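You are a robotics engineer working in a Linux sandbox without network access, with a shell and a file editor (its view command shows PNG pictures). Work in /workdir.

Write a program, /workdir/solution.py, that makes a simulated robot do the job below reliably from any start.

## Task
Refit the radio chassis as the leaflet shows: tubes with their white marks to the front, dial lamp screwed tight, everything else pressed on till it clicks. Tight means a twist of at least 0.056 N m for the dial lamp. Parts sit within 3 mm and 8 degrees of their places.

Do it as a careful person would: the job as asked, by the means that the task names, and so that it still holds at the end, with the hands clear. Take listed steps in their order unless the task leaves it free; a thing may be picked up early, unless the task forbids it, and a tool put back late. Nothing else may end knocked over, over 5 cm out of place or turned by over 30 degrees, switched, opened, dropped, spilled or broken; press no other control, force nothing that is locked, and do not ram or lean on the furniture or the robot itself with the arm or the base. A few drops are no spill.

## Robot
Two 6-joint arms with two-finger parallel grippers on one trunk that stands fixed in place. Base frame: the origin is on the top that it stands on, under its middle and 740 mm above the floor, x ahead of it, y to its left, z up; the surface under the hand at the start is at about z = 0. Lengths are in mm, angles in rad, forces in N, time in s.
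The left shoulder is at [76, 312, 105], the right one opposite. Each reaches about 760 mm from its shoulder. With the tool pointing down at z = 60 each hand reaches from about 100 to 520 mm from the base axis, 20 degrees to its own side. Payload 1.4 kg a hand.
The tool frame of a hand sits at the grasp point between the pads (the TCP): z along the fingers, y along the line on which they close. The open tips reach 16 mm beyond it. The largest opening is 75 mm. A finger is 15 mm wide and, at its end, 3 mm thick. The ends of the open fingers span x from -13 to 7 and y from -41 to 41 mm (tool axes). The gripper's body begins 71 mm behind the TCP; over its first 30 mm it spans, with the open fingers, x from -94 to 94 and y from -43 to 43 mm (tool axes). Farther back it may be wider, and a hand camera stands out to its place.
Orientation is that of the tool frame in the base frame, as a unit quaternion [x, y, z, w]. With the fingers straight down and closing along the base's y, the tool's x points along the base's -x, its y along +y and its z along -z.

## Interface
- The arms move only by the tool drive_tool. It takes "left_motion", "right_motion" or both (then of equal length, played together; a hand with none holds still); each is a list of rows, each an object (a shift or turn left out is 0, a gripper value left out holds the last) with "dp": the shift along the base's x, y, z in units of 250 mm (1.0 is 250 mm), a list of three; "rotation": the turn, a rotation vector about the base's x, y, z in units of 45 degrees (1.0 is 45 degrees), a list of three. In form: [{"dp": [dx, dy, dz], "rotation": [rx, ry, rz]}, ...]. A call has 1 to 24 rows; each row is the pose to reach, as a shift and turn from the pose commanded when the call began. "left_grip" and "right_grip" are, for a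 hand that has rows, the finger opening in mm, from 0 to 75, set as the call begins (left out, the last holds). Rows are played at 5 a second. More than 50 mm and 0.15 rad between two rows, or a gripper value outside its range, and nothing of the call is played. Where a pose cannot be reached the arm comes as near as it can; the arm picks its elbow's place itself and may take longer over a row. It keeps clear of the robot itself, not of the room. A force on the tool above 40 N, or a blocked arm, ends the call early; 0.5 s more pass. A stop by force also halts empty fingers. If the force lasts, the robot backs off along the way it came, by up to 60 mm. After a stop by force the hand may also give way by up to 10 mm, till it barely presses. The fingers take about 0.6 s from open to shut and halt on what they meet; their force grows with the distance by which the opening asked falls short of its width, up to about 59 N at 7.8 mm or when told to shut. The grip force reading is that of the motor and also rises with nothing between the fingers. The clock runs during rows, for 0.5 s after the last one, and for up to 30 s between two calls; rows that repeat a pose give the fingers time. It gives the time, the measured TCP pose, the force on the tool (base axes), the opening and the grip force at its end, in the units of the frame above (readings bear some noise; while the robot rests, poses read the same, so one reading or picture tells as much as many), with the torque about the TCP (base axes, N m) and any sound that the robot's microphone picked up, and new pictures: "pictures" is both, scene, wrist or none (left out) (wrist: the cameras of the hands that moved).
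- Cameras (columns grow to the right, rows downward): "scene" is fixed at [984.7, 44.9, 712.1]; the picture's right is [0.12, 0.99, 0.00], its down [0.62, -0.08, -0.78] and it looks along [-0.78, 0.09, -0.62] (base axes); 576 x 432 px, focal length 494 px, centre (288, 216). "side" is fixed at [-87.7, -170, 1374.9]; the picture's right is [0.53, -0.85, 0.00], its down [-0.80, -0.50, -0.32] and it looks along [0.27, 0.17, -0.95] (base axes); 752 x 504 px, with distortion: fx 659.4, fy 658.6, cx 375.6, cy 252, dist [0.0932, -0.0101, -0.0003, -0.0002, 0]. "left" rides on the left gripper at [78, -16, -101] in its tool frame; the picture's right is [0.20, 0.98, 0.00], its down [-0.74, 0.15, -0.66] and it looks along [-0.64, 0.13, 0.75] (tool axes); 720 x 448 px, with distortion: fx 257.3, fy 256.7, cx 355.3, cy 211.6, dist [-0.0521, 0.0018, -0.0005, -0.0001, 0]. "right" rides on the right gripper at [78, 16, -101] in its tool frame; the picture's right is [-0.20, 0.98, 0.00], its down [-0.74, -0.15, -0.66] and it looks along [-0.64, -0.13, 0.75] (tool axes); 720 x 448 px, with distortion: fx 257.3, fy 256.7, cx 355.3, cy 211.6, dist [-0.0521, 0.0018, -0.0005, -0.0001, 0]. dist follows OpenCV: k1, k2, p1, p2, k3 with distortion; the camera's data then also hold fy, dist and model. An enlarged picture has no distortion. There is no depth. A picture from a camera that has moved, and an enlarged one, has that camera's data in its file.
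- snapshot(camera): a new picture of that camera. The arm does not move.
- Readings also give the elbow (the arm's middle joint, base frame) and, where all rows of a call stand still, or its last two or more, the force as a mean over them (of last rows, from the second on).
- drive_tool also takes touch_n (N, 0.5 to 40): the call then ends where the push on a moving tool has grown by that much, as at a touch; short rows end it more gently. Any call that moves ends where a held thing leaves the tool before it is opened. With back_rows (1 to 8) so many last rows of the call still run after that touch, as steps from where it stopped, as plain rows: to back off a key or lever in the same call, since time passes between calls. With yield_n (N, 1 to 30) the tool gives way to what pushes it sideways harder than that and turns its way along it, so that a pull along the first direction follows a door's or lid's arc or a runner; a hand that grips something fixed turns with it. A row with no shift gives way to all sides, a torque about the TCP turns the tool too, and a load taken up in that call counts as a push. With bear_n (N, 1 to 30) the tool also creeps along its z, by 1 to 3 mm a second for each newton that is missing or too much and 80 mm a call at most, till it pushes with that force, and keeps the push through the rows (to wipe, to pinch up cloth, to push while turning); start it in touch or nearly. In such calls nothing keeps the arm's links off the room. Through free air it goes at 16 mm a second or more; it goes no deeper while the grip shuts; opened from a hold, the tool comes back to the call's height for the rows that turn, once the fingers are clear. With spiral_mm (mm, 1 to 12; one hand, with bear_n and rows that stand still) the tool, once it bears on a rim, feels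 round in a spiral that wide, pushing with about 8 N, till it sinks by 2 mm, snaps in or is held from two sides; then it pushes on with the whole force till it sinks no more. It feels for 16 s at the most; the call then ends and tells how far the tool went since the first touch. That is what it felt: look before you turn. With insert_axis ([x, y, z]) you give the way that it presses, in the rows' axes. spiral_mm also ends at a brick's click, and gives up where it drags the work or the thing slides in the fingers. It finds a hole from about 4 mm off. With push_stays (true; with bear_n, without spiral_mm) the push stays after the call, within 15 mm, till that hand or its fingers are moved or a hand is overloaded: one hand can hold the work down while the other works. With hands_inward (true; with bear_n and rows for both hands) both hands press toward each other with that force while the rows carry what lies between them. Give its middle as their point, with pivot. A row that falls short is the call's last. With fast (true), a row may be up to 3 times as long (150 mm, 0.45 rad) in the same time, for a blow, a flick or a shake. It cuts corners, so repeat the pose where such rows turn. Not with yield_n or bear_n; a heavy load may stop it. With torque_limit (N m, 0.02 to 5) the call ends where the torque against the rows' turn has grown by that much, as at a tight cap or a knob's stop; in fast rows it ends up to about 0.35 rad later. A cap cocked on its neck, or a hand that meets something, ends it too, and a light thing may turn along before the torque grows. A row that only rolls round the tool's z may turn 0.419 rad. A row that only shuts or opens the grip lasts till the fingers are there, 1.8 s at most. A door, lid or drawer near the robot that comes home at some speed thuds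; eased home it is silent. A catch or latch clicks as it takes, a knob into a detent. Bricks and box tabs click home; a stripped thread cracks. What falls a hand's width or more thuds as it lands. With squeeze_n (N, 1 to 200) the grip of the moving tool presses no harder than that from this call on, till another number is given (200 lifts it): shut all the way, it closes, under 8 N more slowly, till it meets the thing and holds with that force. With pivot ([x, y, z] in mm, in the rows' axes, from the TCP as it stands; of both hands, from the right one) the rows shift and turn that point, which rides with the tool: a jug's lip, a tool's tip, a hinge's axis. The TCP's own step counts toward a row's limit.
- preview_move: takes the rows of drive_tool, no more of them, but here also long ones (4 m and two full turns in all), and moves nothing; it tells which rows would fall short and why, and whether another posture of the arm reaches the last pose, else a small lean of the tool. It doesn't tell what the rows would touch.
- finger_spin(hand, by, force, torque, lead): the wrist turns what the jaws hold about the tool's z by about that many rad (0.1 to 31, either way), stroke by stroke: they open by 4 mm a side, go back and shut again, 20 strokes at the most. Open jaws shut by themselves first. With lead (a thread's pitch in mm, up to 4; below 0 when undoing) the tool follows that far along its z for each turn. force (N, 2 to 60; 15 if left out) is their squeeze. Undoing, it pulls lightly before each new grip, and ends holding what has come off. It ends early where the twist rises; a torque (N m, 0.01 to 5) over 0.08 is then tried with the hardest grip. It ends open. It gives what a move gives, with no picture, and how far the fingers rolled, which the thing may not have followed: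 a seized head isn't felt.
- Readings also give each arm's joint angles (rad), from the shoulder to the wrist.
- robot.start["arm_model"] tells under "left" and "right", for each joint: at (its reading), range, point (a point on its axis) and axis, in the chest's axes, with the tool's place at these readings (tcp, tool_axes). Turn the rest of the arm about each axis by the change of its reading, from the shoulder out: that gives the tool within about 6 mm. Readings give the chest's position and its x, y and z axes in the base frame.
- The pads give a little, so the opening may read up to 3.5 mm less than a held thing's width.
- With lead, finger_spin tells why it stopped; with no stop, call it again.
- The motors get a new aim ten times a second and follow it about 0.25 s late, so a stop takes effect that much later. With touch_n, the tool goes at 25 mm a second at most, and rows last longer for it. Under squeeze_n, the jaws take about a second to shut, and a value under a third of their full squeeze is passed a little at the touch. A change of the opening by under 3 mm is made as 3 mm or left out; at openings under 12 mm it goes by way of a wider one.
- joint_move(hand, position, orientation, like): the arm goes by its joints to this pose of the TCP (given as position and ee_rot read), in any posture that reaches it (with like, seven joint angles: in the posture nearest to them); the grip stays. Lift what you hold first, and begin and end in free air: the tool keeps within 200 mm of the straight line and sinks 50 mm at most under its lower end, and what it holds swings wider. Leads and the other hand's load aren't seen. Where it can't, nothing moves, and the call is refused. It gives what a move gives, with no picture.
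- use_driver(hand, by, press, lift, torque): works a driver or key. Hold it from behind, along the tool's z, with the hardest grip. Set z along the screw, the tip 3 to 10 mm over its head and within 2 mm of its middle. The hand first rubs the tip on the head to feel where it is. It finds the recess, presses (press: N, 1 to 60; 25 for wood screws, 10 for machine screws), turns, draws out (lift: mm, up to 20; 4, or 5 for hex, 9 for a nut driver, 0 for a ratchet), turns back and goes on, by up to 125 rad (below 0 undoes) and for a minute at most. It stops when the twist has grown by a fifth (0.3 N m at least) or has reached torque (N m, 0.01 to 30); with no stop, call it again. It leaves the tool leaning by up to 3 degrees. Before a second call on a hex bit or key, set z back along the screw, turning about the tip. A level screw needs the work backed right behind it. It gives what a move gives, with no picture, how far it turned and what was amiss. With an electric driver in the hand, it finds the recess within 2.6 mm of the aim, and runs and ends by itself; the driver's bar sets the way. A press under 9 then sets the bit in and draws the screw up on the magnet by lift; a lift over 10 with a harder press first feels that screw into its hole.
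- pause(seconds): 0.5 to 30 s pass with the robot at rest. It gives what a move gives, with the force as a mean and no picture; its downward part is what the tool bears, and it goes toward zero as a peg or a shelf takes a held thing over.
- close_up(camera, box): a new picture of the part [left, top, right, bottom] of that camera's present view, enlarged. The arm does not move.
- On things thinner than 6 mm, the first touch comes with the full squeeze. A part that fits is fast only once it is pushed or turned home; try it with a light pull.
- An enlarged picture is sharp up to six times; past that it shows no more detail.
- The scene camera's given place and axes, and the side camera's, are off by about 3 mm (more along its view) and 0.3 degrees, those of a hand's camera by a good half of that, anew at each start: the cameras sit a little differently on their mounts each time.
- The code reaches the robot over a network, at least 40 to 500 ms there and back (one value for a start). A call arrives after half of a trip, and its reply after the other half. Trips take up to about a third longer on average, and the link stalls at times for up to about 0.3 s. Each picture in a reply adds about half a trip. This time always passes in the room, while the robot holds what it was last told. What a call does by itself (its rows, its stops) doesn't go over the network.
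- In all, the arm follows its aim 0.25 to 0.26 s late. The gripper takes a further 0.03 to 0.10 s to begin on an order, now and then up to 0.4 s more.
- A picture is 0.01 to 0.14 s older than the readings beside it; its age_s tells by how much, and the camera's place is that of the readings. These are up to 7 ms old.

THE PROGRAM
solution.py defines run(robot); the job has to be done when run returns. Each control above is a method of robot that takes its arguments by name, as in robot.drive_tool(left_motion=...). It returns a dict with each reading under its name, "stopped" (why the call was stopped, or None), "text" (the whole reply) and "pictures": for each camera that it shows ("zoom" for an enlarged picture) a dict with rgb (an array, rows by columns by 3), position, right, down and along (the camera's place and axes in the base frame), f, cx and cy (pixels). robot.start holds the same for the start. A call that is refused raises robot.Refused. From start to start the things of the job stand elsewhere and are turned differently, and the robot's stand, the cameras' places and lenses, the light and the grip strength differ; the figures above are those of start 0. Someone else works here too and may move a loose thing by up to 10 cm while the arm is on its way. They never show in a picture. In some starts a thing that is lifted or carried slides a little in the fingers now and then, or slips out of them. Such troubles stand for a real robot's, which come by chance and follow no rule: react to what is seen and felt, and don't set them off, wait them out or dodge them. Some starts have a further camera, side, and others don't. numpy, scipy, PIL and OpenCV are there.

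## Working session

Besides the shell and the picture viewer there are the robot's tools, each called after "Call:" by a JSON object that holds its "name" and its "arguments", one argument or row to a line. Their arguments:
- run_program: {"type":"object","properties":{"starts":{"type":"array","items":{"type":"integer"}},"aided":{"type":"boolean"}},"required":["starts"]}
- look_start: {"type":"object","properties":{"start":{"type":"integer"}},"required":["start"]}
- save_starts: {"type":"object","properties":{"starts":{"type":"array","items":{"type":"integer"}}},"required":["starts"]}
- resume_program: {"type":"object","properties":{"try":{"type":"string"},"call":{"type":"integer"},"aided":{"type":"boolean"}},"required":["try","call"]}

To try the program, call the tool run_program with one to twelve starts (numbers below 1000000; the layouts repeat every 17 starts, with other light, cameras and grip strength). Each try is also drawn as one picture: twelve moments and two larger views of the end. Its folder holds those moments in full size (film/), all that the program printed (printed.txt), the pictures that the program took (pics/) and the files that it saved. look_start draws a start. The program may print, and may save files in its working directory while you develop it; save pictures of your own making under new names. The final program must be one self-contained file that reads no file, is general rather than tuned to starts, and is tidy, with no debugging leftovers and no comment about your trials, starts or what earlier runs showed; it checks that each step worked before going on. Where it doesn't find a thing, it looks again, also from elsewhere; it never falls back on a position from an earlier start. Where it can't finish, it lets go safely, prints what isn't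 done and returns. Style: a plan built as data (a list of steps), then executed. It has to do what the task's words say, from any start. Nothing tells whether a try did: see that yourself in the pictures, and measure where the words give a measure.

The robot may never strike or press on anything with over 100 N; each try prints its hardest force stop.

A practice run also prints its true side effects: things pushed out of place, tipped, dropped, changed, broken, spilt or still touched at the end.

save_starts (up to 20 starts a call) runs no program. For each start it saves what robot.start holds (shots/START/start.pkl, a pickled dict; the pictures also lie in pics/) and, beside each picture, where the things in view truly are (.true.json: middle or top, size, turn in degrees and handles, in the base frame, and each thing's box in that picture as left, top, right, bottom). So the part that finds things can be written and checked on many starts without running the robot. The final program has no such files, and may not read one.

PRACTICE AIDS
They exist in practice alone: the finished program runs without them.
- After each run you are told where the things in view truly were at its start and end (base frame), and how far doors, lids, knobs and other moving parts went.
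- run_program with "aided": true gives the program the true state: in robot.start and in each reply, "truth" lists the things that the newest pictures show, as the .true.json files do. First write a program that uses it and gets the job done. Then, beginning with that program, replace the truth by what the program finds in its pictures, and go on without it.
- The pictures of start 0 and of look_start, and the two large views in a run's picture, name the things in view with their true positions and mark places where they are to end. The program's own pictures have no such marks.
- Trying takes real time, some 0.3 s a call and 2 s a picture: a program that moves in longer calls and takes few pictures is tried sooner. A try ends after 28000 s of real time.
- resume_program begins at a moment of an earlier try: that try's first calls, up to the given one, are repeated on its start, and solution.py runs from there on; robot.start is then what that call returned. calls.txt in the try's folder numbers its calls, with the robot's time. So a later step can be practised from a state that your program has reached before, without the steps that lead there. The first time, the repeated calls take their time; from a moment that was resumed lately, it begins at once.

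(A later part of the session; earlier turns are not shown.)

View /workdir/v/a.png

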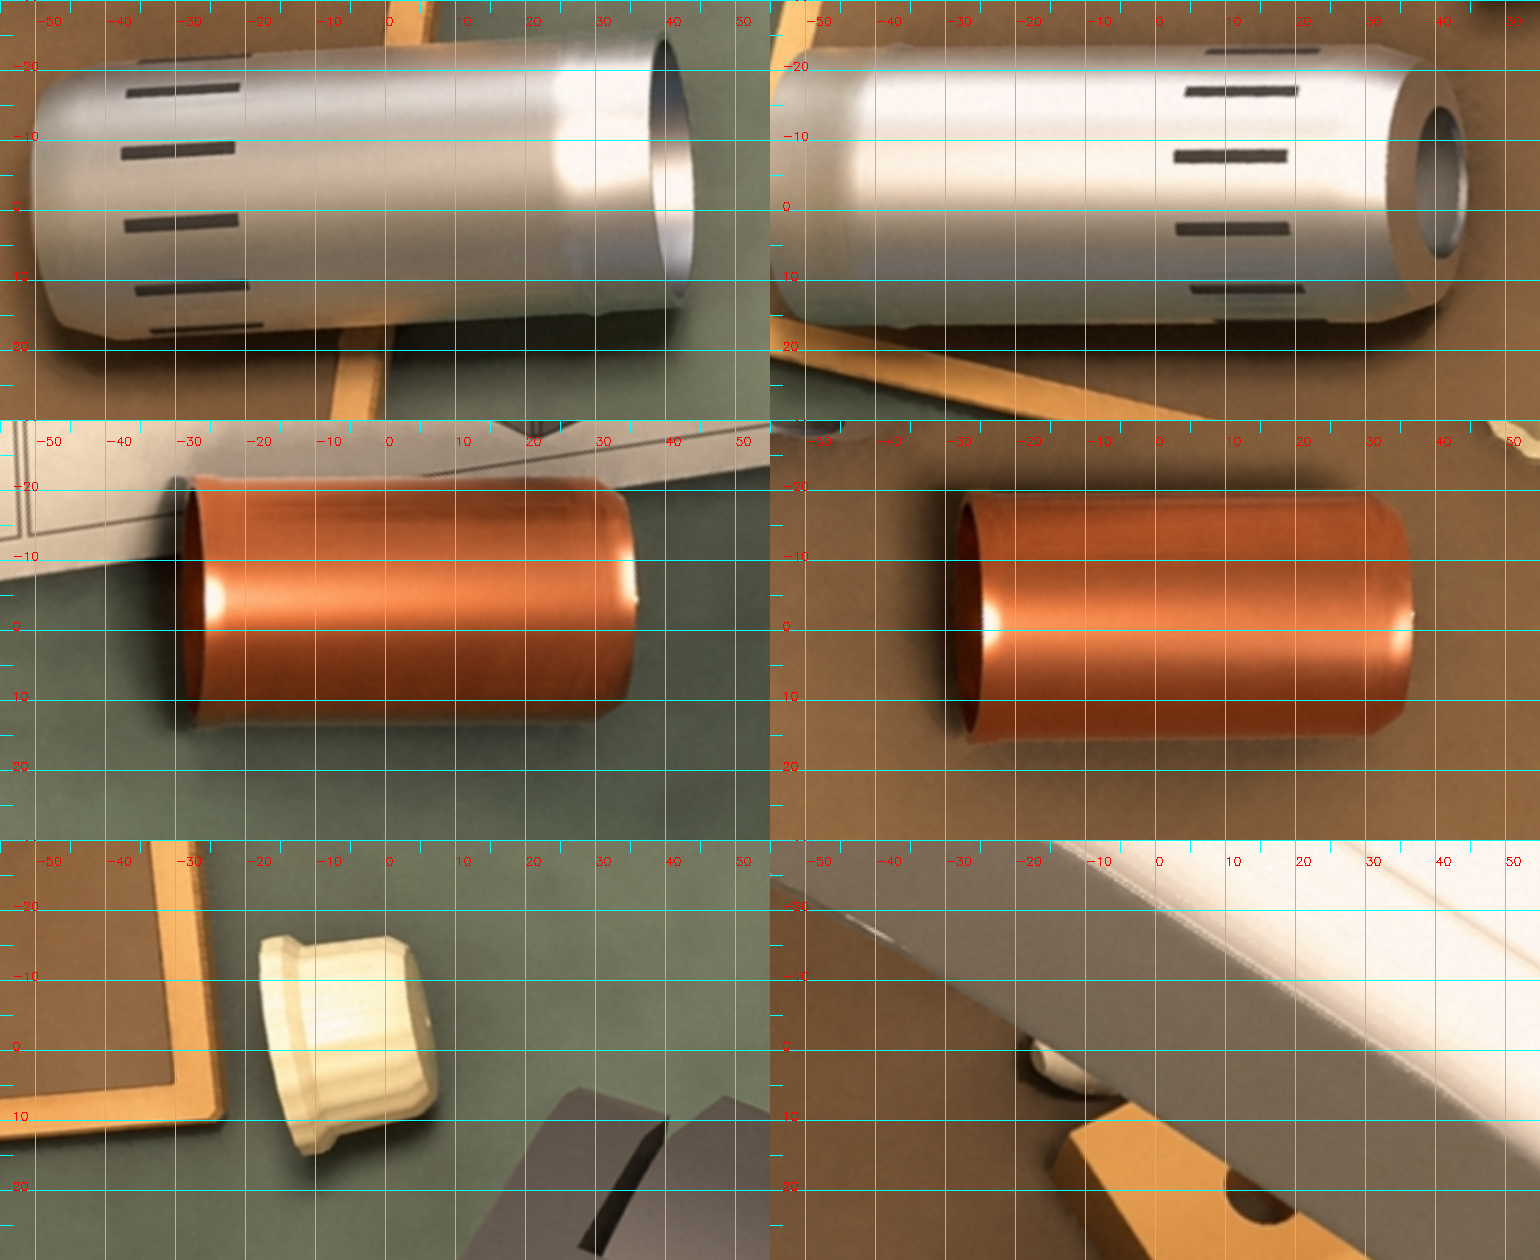

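```bash
cd /workdir; ls; wc -l *.py
```

```text
__pycache__
lab.py
mont.py
pics
runs
shots
solution.py
start0
t1.py
t2.py
t3.py
t4.py
t5.py
v
vis.py
  107 lab.py
   12 mont.py
   15 solution.py
   15 t1.py
   39 t2.py
    9 t3.py
   34 t4.py
   14 t5.py
  133 vis.py
  378 total
```

```bash
cd /workdir; cat lab.py vis.py
```

```text
"""Exploration helpers (development only)."""
import numpy as np, pickle, json, cv2
from scipy.spatial.transform import Rotation as Ro, Slerp
np.set_printoptions(precision=2,suppress=True,linewidth=170)
HALF=.5
DOWN=np.diag([-1.,1,-1])
BASE={'left':np.array([60.,300,105]),'right':np.array([60.,-300,105])}
def rot(v): return Ro.from_rotvec(v).as_matrix()
def rvec(R): return Ro.from_matrix(R).as_rotvec()
def Rz(d): return rot([0,0,np.radians(d)])
def Ry(d): return rot([0,np.radians(d),0])
def Rx(d): return rot([np.radians(d),0,0])
def tool(yaw=0,pitch=0,roll=0):
    "pitch>0 leans the fingers outward"
    return Rz(yaw)@Ry(-pitch)@Rx(roll)@DOWN
def joints(side,q7):
    q=np.array(q7,float)[[0,1,3,4,5,6]]
    if side=='left': q[0]*=-1; q[5]*=-1; q[4]=np.pi-q[4]
    return q-np.array([0,0,np.pi/2,np.pi/2,np.pi/2,0])
def fk(side,q,full=False):
    R=rot([0,0,q[0]]); p=BASE[side]+R@[20,0,0]; P=[BASE[side],p]; A=[np.array([0,0,1.]),R[:,1]]
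    R=R@rot([0,q[1],0]); p=p+R@[0,0,264]; P.append(p); A.append(R[:,1])
    R=R@rot([0,q[2],0]); p=p+R@[245,0,60]; P.append(p); A.append(R[:,1])
    R=R@rot([0,q[3],0]); p=p+R@[0,0,-74]; P.append(p); A.append(-R[:,0])
    R=R@rot([-q[4],0,0]); P.append(p); A.append(-R[:,2])
    R=R@rot([0,0,-q[5]])@DOWN; p=p+R@[44,0,166.25]
    return (p,R,np.array(P),np.array(A)) if full else (p,R)
LO=np.array([-2.58,-1.536,0.035-np.pi/2,-1.536-np.pi/2,-1.536,-2.059]); HI=np.array([2.58,2.059,3.054-np.pi/2,1.536-np.pi/2,1.536,2.059])
def ik(side,p,R):
    W=p-R@[44,0,166.25]-BASE[side]; a=np.arctan2(W[1],W[0]); Q=rot([0,0,-a])@R@DOWN
    z=Q[:,2]; q5=np.arcsin(np.clip(z[1],-1,1)); pit=np.arctan2(z[0],z[2])
    M=rot([q5,0,0])@rot([0,-pit,0])@Q; q6=-np.arctan2(M[1,0],M[0,0])
    r=np.hypot(W[0],W[1])-20+74*np.sin(pit); h=W[2]+74*np.cos(pit); L=np.hypot(245,60); d=np.hypot(r,h)
    c=(d*d-264**2-L*L)/(2*264*L)
    if abs(c)>1: return None
    b=np.arccos(c); q2=np.arctan2(r,h)-np.arctan2(L*np.sin(b),264+L*np.cos(b)); q3=b-np.arctan2(245,60)
    q=np.array([a,q2,q3,pit-q2-q3,q5,q6])
    return q if (q>LO).all() and (q<HI).all() else None
class Cam:
    def __init__(s,d):
        s.d=d; s.p=np.array(d['position'],float); M=np.array([d['right'],d['down'],d['along']],float).T
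        u,_,v=np.linalg.svd(M); s.R=u@v
        s.K=np.array([[d['f'],0,d['cx']-HALF],[0,d.get('fy',d['f']),d['cy']-HALF],[0,0,1.]]); s.dist=np.array(d.get('dist',np.zeros(5)),float); s.rgb=d.get('rgb')
    def proj(s,X):
        X=np.asarray(X,float); c=(X-s.p)@s.R; x=c[...,0]/c[...,2]; y=c[...,1]/c[...,2]; k1,k2,p1,p2,k3=s.dist; r=x*x+y*y; g=1+r*(k1+r*(k2+r*k3))
        return np.stack([(x*g+2*p1*x*y+p2*(r+2*x*x))*s.K[0,0]+s.K[0,2],(y*g+p1*(r+2*y*y)+2*p2*x*y)*s.K[1,1]+s.K[1,2]],-1)
    def ray(s,uv):
        uv=np.asarray(uv,float); n=cv2.undistortPoints(uv.reshape(-1,1,2),s.K,s.dist).reshape(uv.shape)
        d=np.concatenate([n,np.ones(uv.shape[:-1]+(1,))],-1)@s.R.T
        return d/np.linalg.norm(d,axis=-1,keepdims=True)
    def onz(s,uv,z):
        d=s.ray(uv); return s.p+d*((z-s.p[2])/d[...,2])[...,None]
def load(path):
    d=json.load(open(path+'.json')); d['rgb']=cv2.imread(path+'.png')[...,::-1].copy(); return Cam(d)
class Lab:
    def __init__(s,robot):
        s.robot=robot; s.r=robot.start; s.log=[]; s.n=0
        s.cmd={a:s.pose(a) for a in BASE}
    def pose(s,a): return np.array(s.r[a+'_position']),Ro.from_quat(s.r[a+'_ee_rot']).as_matrix()
    def call(s,name,tag='',**k):
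        r=getattr(s.robot,name)(**k); s.n+=1
        if 'left_position' in r: s.r=r
        s.log.append(dict(n=s.n,name=name,tag=tag,args=k,cmd=dict(s.cmd),state={x:v for x,v in s.r.items() if x not in('pictures','arm_model')},text=r['text'],truth=r.get('truth'),pics={c:{x:v for x,v in p.items() if x!='rgb'} for c,p in r.get('pictures',{}).items()}))
        return r
    def save(s): pickle.dump(s.log,open('log.pkl','wb'))
    def move(s,a,p,R=None,grip=None,step=35,astep=0.12,hold=1,joint=False,tag='',**k):
        p0,R0=s.cmd[a]; p=np.array(p,float); R=R0 if R is None else R
        w=rvec(R@R0.T)
        if joint:
            q0,q1=ik(a,p0,R0),ik(a,p,R); n=1
            while True:
                path=[fk(a,q0+(q1-q0)*i/n) for i in range(n+1)]
                if all(np.linalg.norm(x[0]-y[0])<step and np.linalg.norm(rvec(x[1]@y[1].T))<astep for x,y in zip(path,path[1:])): break
                n+=1
            path=path[1:]
        else:
            n=max(1,int(np.ceil(max(np.linalg.norm(p-p0)/step,np.linalg.norm(w)/astep))))
            path=[(p0+(p-p0)*i/n,rot(w*i/n)@R0) for i in range(1,n+1)]
        path+=[path[-1]]*hold
        while path:
            part,path=path[:24],path[24:]; p0,R0=s.cmd[a]
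            kw=dict(k)
            if path: kw.pop('pictures',None)
            kw[a+'_motion']=[dict(dp=((x-p0)/250).tolist(),rotation=(rvec(Q@R0.T)/(np.pi/4)).tolist()) for x,Q in part]
            if grip is not None: kw[a+'_grip']=grip
            s.cmd[a]=part[-1]
            r=s.call('drive_tool',tag=tag,**kw)
            if r['stopped']: print('STOPPED',r['stopped']); break
        return r
    def show(s,a,msg=''):
        p,R=s.pose(a); c,C=s.cmd[a]
        print(s.n,msg,a,'p',p,'err',p-c,'rot',np.degrees(rvec(R@C.T)),'F',np.array(s.r[a+'_ft_force']),'T',np.array(s.r[a+'_ft_torque']),'w',s.r[a+'_grip_width'],s.r[a+'_gripper_force'])
    def zoom(s,cam,centre,half,base):
        uv=Cam(base).proj(centre); h,w=base['rgb'].shape[:2]; hh=half*h/w
        u=np.clip(uv[0],half,w-half); v=np.clip(uv[1],hh,h-hh)
        return s.call('close_up',camera=cam,box=[int(u-half),int(v-hh),int(u+half),int(v+hh)])['pictures']['zoom']
def tri(cams,uvs):
    A=np.zeros((3,3));b=np.zeros(3)
    for c,uv in zip(cams,uvs):
        d=c.ray(np.array(uv,float)); M=np.eye(3)-np.outer(d,d); A+=M; b+=M@c.p
    X=np.linalg.solve(A,b); return X
def rectify(c,z,x0,x1,y0,y1,k=4,T=(np.zeros(3),np.eye(3))):
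    "top view, robot at the bottom: columns run along -y, rows along -x"
    xs=np.arange(x1,x0,-1/k); ys=np.arange(y1,y0,-1/k); X,Y=np.meshgrid(xs,ys,indexing='ij')
    uv=c.proj(np.stack([X,Y,np.full_like(X,z)],-1)@T[1].T+T[0]).astype(np.float32)
    return cv2.remap(c.rgb,uv[...,0],uv[...,1],cv2.INTER_LINEAR)
def show(im,f='v/a.png'): cv2.imwrite('/workdir/'+f,np.ascontiguousarray(im[...,::-1]))
"""Development version of the edge tracker."""
from lab import *
def unit(v): return v/np.linalg.norm(v,axis=-1,keepdims=True)
def ring(c,r,step=3.,a0=0,a1=2*np.pi):
    n=max(8,int(r*(a1-a0)/step)); a=a0+(np.arange(n)+.5)*(a1-a0)/n
    return np.array(c)+r*np.c_[np.cos(a),np.sin(a),0*a],np.c_[-np.sin(a),np.cos(a),0*a]
def line(a,b,step=5.,n=None):
    a,b=np.array(a,float),np.array(b,float); n=n or max(1,int(np.linalg.norm(b-a)/step)); t=(np.arange(n)+.5)/n
    return a+np.outer(t,b-a),np.tile(unit(b-a),(n,1))
def nring(c,r,n):
    a=(np.arange(n)+.5)*2*np.pi/n
    return np.array(c)+r*np.c_[np.cos(a),np.sin(a),0*a],np.c_[-np.sin(a),np.cos(a),0*a]
def sides(c,r0,z0,r1,z1,eye,n):
    e=eye-[c[0],c[1],0]; k=(r1-r0)/(z1-z0); h=np.hypot(e[0],e[1]); cs=np.clip((r0+k*(e[2]-z0))/h,-1,1); out=[]
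    for s in (1,-1):
        a=np.arctan2(e[1],e[0])+s*np.arccos(cs); d=np.array([np.cos(a),np.sin(a)])
        out.append(line([*(c[:2]+r0*d),z0],[*(c[:2]+r1*d),z1],n=n))
    return out
def rect(x0,x1,y0,y1,z,nx,ny,gap=1.5):
    return [line([x0,y0+gap,z],[x0,y1-gap,z],n=ny),line([x1,y0+gap,z],[x1,y1-gap,z],n=ny),line([x0+gap,y0,z],[x1-gap,y0,z],n=nx),line([x0+gap,y1,z],[x1-gap,y1,z],n=nx)]
G=dict(zt=49,b1x=-24,b1y=140,bigx=58,bigy=72,s1x=58,s1y=12,b2x=58,b2y=-98,s2x=-8,s2y=-125,lx=-12,ly=85,c1x=58,c1y=-44,c2x=58,c2y=-152,kx=-70,k1y=65,k2y=-5,k3y=-75,
 sr=16.3,sz=60,hr=4.2,lro=7.4,lri=5.1,lz=67,lfr=11.2,lfz=49.8,cr=15.6,cz=55.8,ctr=5.5,ctz=99,cwr=10.4,cwz=89,cwz2=74,kr=5.7,kz=65,ktr=2.9,ktz=74,dx0=-26.1,dx1=14.2,dy0=-55.3,dy1=46.7,dz=79.2,tx0=29.6,tx1=88.1,ty0=113.8,ty1=173.6,tz=93.3,px=93.1,py=178.2)
def chassis(g,eye):
    L=[];O=[]; zt=g['zt']
    def add(tag,*items):
        for it in items: L.append((tag,)+it)
    for k in ('b1','big','s1','b2','s2'):
        c=np.array([g[k+'x'],g[k+'y']])
        add('sock',nring([*c,g['sz']],g['sr'],32),nring([*c,g['sz']],g['hr'],12),*sides(c,g['sr'],zt+5,g['sr'],g['sz']-1,eye,2))
        if k in('b1','big','b2'): add('sockfoot',nring([*c,zt],g['sr'],32))
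        O.append(('cyl',c,g['sr'],zt,g['sz']))
    c=np.array([g['lx'],g['ly']]); add('lamp',nring([*c,g['lz']],g['lro'],16),nring([*c,g['lz']],g['lri'],12),nring([*c,g['lfz']],g['lfr'],20),*sides(c,g['lro'],zt+4,g['lro'],g['lz'],eye,4)); O+=[('cyl',c,g['lro'],zt,g['lz'])]
    for k in ('c1','c2'):
        c=np.array([g[k+'x'],g[k+'y']]); add('coil',nring([*c,zt],g['cr'],32),nring([*c,g['cz']],g['cr'],32),nring([*c,g['ctz']],g['ctr'],14),nring([*c,g['cwz']],g['cwr'],20))
        O+=[('cyl',c,g['cr'],zt,g['cz']),('cyl',c,g['ctr'],zt,g['ctz']),('cyl',c,g['cwr'],g['cwz']-6,g['cwz']),('cyl',c,g['cwr'],g['cwz2']-6,g['cwz2'])]
    for k in ('k1y','k2y','k3y'):
        c=np.array([g['kx'],g[k]]); add('shaft',*sides(c,g['kr'],zt+4,g['kr'],g['kz'],eye,4),*sides(c,g['ktr'],g['kz']+1,g['ktr'],g['ktz']-1,eye,3),nring([*c,g['ktz']],g['ktr'],8),nring([*c,g['kz']],g['kr'],10)); O+=[('cyl',c,g['kr'],zt,g['kz']),('cyl',c,g['ktr'],zt,g['ktz'])]
    add('dial',*rect(g['dx0'],g['dx1'],g['dy0'],g['dy1'],g['dz'],10,25)); O.append(('box',[g['dx0'],g['dy0'],zt],[g['dx1'],g['dy1'],g['dz']]))
    add('plate',*rect(-g['px'],g['px'],-g['py'],g['py'],zt,25,45,4)); O.append(('box',[-g['px'],-g['py'],9],[g['px'],g['py'],zt]))
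    add('trans',*rect(g['tx0'],g['tx1'],g['ty0'],g['ty1'],zt,10,10,4),*rect(g['tx0'],g['tx1'],g['ty0'],g['ty1'],g['tz'],10,10,6)); O+=[('box',[g['tx0'],g['ty0'],zt],[g['tx1'],g['ty1'],g['tz']]),('box',[g['tx0']+6,g['ty0']+6,zt],[g['tx1']-6,g['ty1']-6,105])]
    return np.vstack([l[1] for l in L]),np.vstack([l[2] for l in L]),np.concatenate([[l[0]]*len(l[1]) for l in L]),O
STEPS=np.geomspace(1,150,26)
def visible(P,eye,O):
    X=P[:,None]+unit(eye-P)[:,None]*STEPS[:,None]; ok=np.ones(len(P),bool)
    for o in O:
        if o[0]=='cyl': ins=(np.hypot(X[...,0]-o[1][0],X[...,1]-o[1][1])<o[2]-.25)&(X[...,2]>o[3])&(X[...,2]<o[4]-.25)
        else: ins=((X>np.array(o[1])+.25)&(X<np.array(o[2])-.25)).all(-1)
        ok&=~ins.any(1)
    return ok
def hand_hulls(w):
    h=w/2; H=[]
    for s in (1,-1):
        H.append([[x,s*(h+y),z] for z,x0,y0,y1 in ((17,-6,0,3),(-7,-25,0,8),(-27,-43,1,15),(-47,-70,2,28),(-64,-97,2,29)) for x in (x0,8) for y in (y0,y1)])
    H.append([[x,y,z] for x in (-97,7) for y in (-max(45,h+28),max(45,h+28)) for z in (-62,-88)]); H.append([[x,y,z] for x in (-75,-12) for y in (-32,32) for z in (-80,-170)])
    return [np.array(h,float) for h in H]
MOUNT={s:(np.array([78,y*16,-101.]),np.array([[-y*.203,.9792,0],[-.738,-y*.153,-.657],[-.6435,-y*.1334,.7537]]).T) for s,y in (('left',-1),('right',1))}
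def handmask(c,side,w):
    m=np.zeros(c.rgb.shape[:2],np.uint8); t=Cam(c.d); t.p,t.R=MOUNT[side]
    for h in hand_hulls(w):
        cc=(h-t.p)@t.R; uv=cc[:,:2]/cc[:,2:]; uv=cv2.convexHull(uv.astype(np.float32))[:,0]
        pts=np.vstack([np.linspace(a,b,8) for a,b in zip(uv,np.roll(uv,-1,0))]); pts=np.clip(pts,-1.7,1.7)
        cv2.fillPoly(m,[t.proj(np.c_[pts,np.ones(len(pts))]@t.R.T+t.p).astype(np.int32)],1)
    k=int(c.K[0,0]/257*5)*2+1
    return cv2.dilate(m,np.ones((k,k),np.uint8))>0
def prep(c):
    f=cv2.GaussianBlur(np.sqrt(c.rgb.astype(np.float32)/255+.03),(0,0),0.8)
    c.gx=cv2.Sobel(f,cv2.CV_32F,1,0,ksize=3)/8; c.gy=cv2.Sobel(f,cv2.CV_32F,0,1,ksize=3)/8
    if not hasattr(c,'mask'): c.mask=np.zeros(c.rgb.shape[:2],bool)
def samp(im,uv): return cv2.remap(im,uv[...,0].astype(np.float32),uv[...,1].astype(np.float32),cv2.INTER_LINEAR)
def inview(c,P,m=3):
    h,w=c.mask.shape; cc=(P-c.p)@c.R; uv=c.proj(P)
    ok=(cc[:,2]>20)&(np.hypot(cc[:,0],cc[:,1])<2.1*cc[:,2])&(uv[:,0]>m)&(uv[:,0]<w-1-m)&(uv[:,1]>m)&(uv[:,1]<h-1-m)
    ok[ok]=~c.mask[uv[ok,1].astype(int),uv[ok,0].astype(int)]
    return ok
def normals(c,P,T):
    uv=c.proj(P); t=unit(c.proj(P+.2*T)-uv); return uv,np.c_[-t[:,1],t[:,0]]
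def response(c,uv,n,ds):
    X=uv[:,None]+n[:,None]*ds[:,None]; gx,gy=samp(c.gx,X),samp(c.gy,X)
    a=np.linalg.norm(gx*n[:,0,None,None]+gy*n[:,1,None,None],axis=-1); b=np.linalg.norm(gy*n[:,0,None,None]-gx*n[:,1,None,None],axis=-1)
    return np.maximum(a-b,0)
def peaks(c,uv,n,rng):
    ds=np.arange(-rng,rng+.25,.5); r=response(c,uv,n,ds); m=r[:,1:-1]; pk=(m>=r[:,:-2])&(m>r[:,2:])
    d=ds[1:-1]+.25*(r[:,:-2]-r[:,2:])/np.minimum(r[:,:-2]+r[:,2:]-2*m,-1e-9)*pk
    return d,pk*m*m/(m*m+.025**2)
def nudge(c,x,about):
    Q=rot(x[3:]); c.p=about+Q@(c.p-about)+x[:3]; c.R=Q@c.R
def jac(c,P,n,about):
    uv=c.proj(P); g=np.stack([((c.proj(P+e*.01)-uv)*n).sum(1)/.01 for e in np.eye(3)],1)
    return -np.c_[g,np.cross(P-about,g)]
def coarse(c,P,T,rng,rolls):
    if not hasattr(c,'maps'):
        c.maps=[]
        for a in np.arange(8)*np.pi/8:
            u=np.linalg.norm(c.gx*np.cos(a)+c.gy*np.sin(a),axis=-1); v=np.linalg.norm(c.gy*np.cos(a)-c.gx*np.sin(a),axis=-1); m=np.maximum(u-v,0).astype(np.float32); m=m*m/(m*m+.03**2)*~c.mask
            s=c.K[0,0]/257 if c.K[0,0]<1000 else 2
            m=cv2.dilate(m,np.ones((3,3))); c.maps.append(cv2.GaussianBlur(m,(0,0),1.2*s)-cv2.GaussianBlur(m,(0,0),8*s))
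        c.maps=np.array(c.maps)
    h,w=c.mask.shape; uv,n=normals(c,P,T); b=np.round(np.arctan2(n[:,1],n[:,0])/np.pi*8).astype(int)%8; best=(-1e9,)
    ax=unit(P.mean(0)-c.p); e1=unit(np.cross(ax,c.R[:,0])); e2=np.cross(ax,e1); R0=c.R.copy(); st=rng/14
    A,B=np.meshgrid(np.arange(-14,15)*st,np.arange(-14,15)*st); ab=np.c_[A.ravel(),B.ravel()]
    for r in rolls:
        c.R=rot(ax*r)@R0; u0=c.proj(P); R1=c.R
        c.R=rot(e1*.01)@R1; d1=(c.proj(P)-u0)/.01; c.R=rot(e2*.01)@R1; d2=(c.proj(P)-u0)/.01
        X=np.rint(u0+ab[:,0,None,None]*d1+ab[:,1,None,None]*d2).astype(int); ins=(X[...,0]>=0)&(X[...,0]<w)&(X[...,1]>=0)&(X[...,1]<h)
        s=(c.maps[b,X[...,1].clip(0,h-1),X[...,0].clip(0,w-1)]*ins).sum(1); k=s.argmax()
        if s[k]>best[0]: best=(s[k],rot(e1*ab[k,0]+e2*ab[k,1])@R1)
    c.R=best[1]; return best[0]/len(P)
def track(c,model,sig=(6,4,2.5,1.5,1,.8),prior=(10,.06)):
    about=c.p.copy(); tot=np.zeros(6); W=np.diag([1/prior[0]**2]*3+[1/prior[1]**2]*3)
    for s in sig:
        P,T,tag,O=model(c.p); ok=inview(c,P); ok[ok]=visible(P[ok],c.p,O); P,T=P[ok],T[ok]
        if len(P)<20: return None
        uv,n=normals(c,P,T); d,w=peaks(c,uv,n,3*s+1); J=jac(c,P,n,about); x=np.zeros(6)
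        for it in range(6):
            k=w*np.exp(-.5*((d-(J@x)[:,None])/s)**2); q=k.sum(1); m=(k*d).sum(1)/(q+1e-9); q=q/(q+.15)
            H=(J.T*q)@J/s**2/4; x=np.linalg.solve(H+W,(J.T*q)@m/s**2/4-W@tot)
        nudge(c,x,about); tot+=x
    return dict(ok=ok,n=n,target=uv+n*m[:,None],q=q,res=m-J@x,tag=tag[ok],H=H)
def draw(c,model,k=1,col=(0,255,0)):
    P,T,tag,O=model(c.p); ok=inview(c,P); ok[ok]=visible(P[ok],c.p,O); im=cv2.resize(c.rgb,None,fx=k,fy=k,interpolation=cv2.INTER_CUBIC)
    for u in c.proj(P[ok]): cv2.circle(im,tuple(((u+.5)*k*16-8).astype(int)),14,col,-1,cv2.LINE_AA,4)
    return im
def views(run):
    import glob
    log=pickle.load(open(run+'/log.pkl','rb')); files=[f[:-4] for f in sorted(glob.glob(run+'/pics/*.png')) if not f.split('/')[-1].startswith('000')]; out=[]; used=set()
    for e in log:
        for name in e['pics']:
            f=next(f for f in files if f.endswith(name) and f not in used); used.add(f)
            c=load(f); c.name=e['args'].get('camera',name); c.e=e; c.file=f
            if c.name in BASE: c.mask=handmask(c,c.name,e['state'][c.name+'_grip_width'])
            out.append(c)
    return out
def toframe(c,p,R): c.p=(c.p-p)@R; c.R=R.T@c.R
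```

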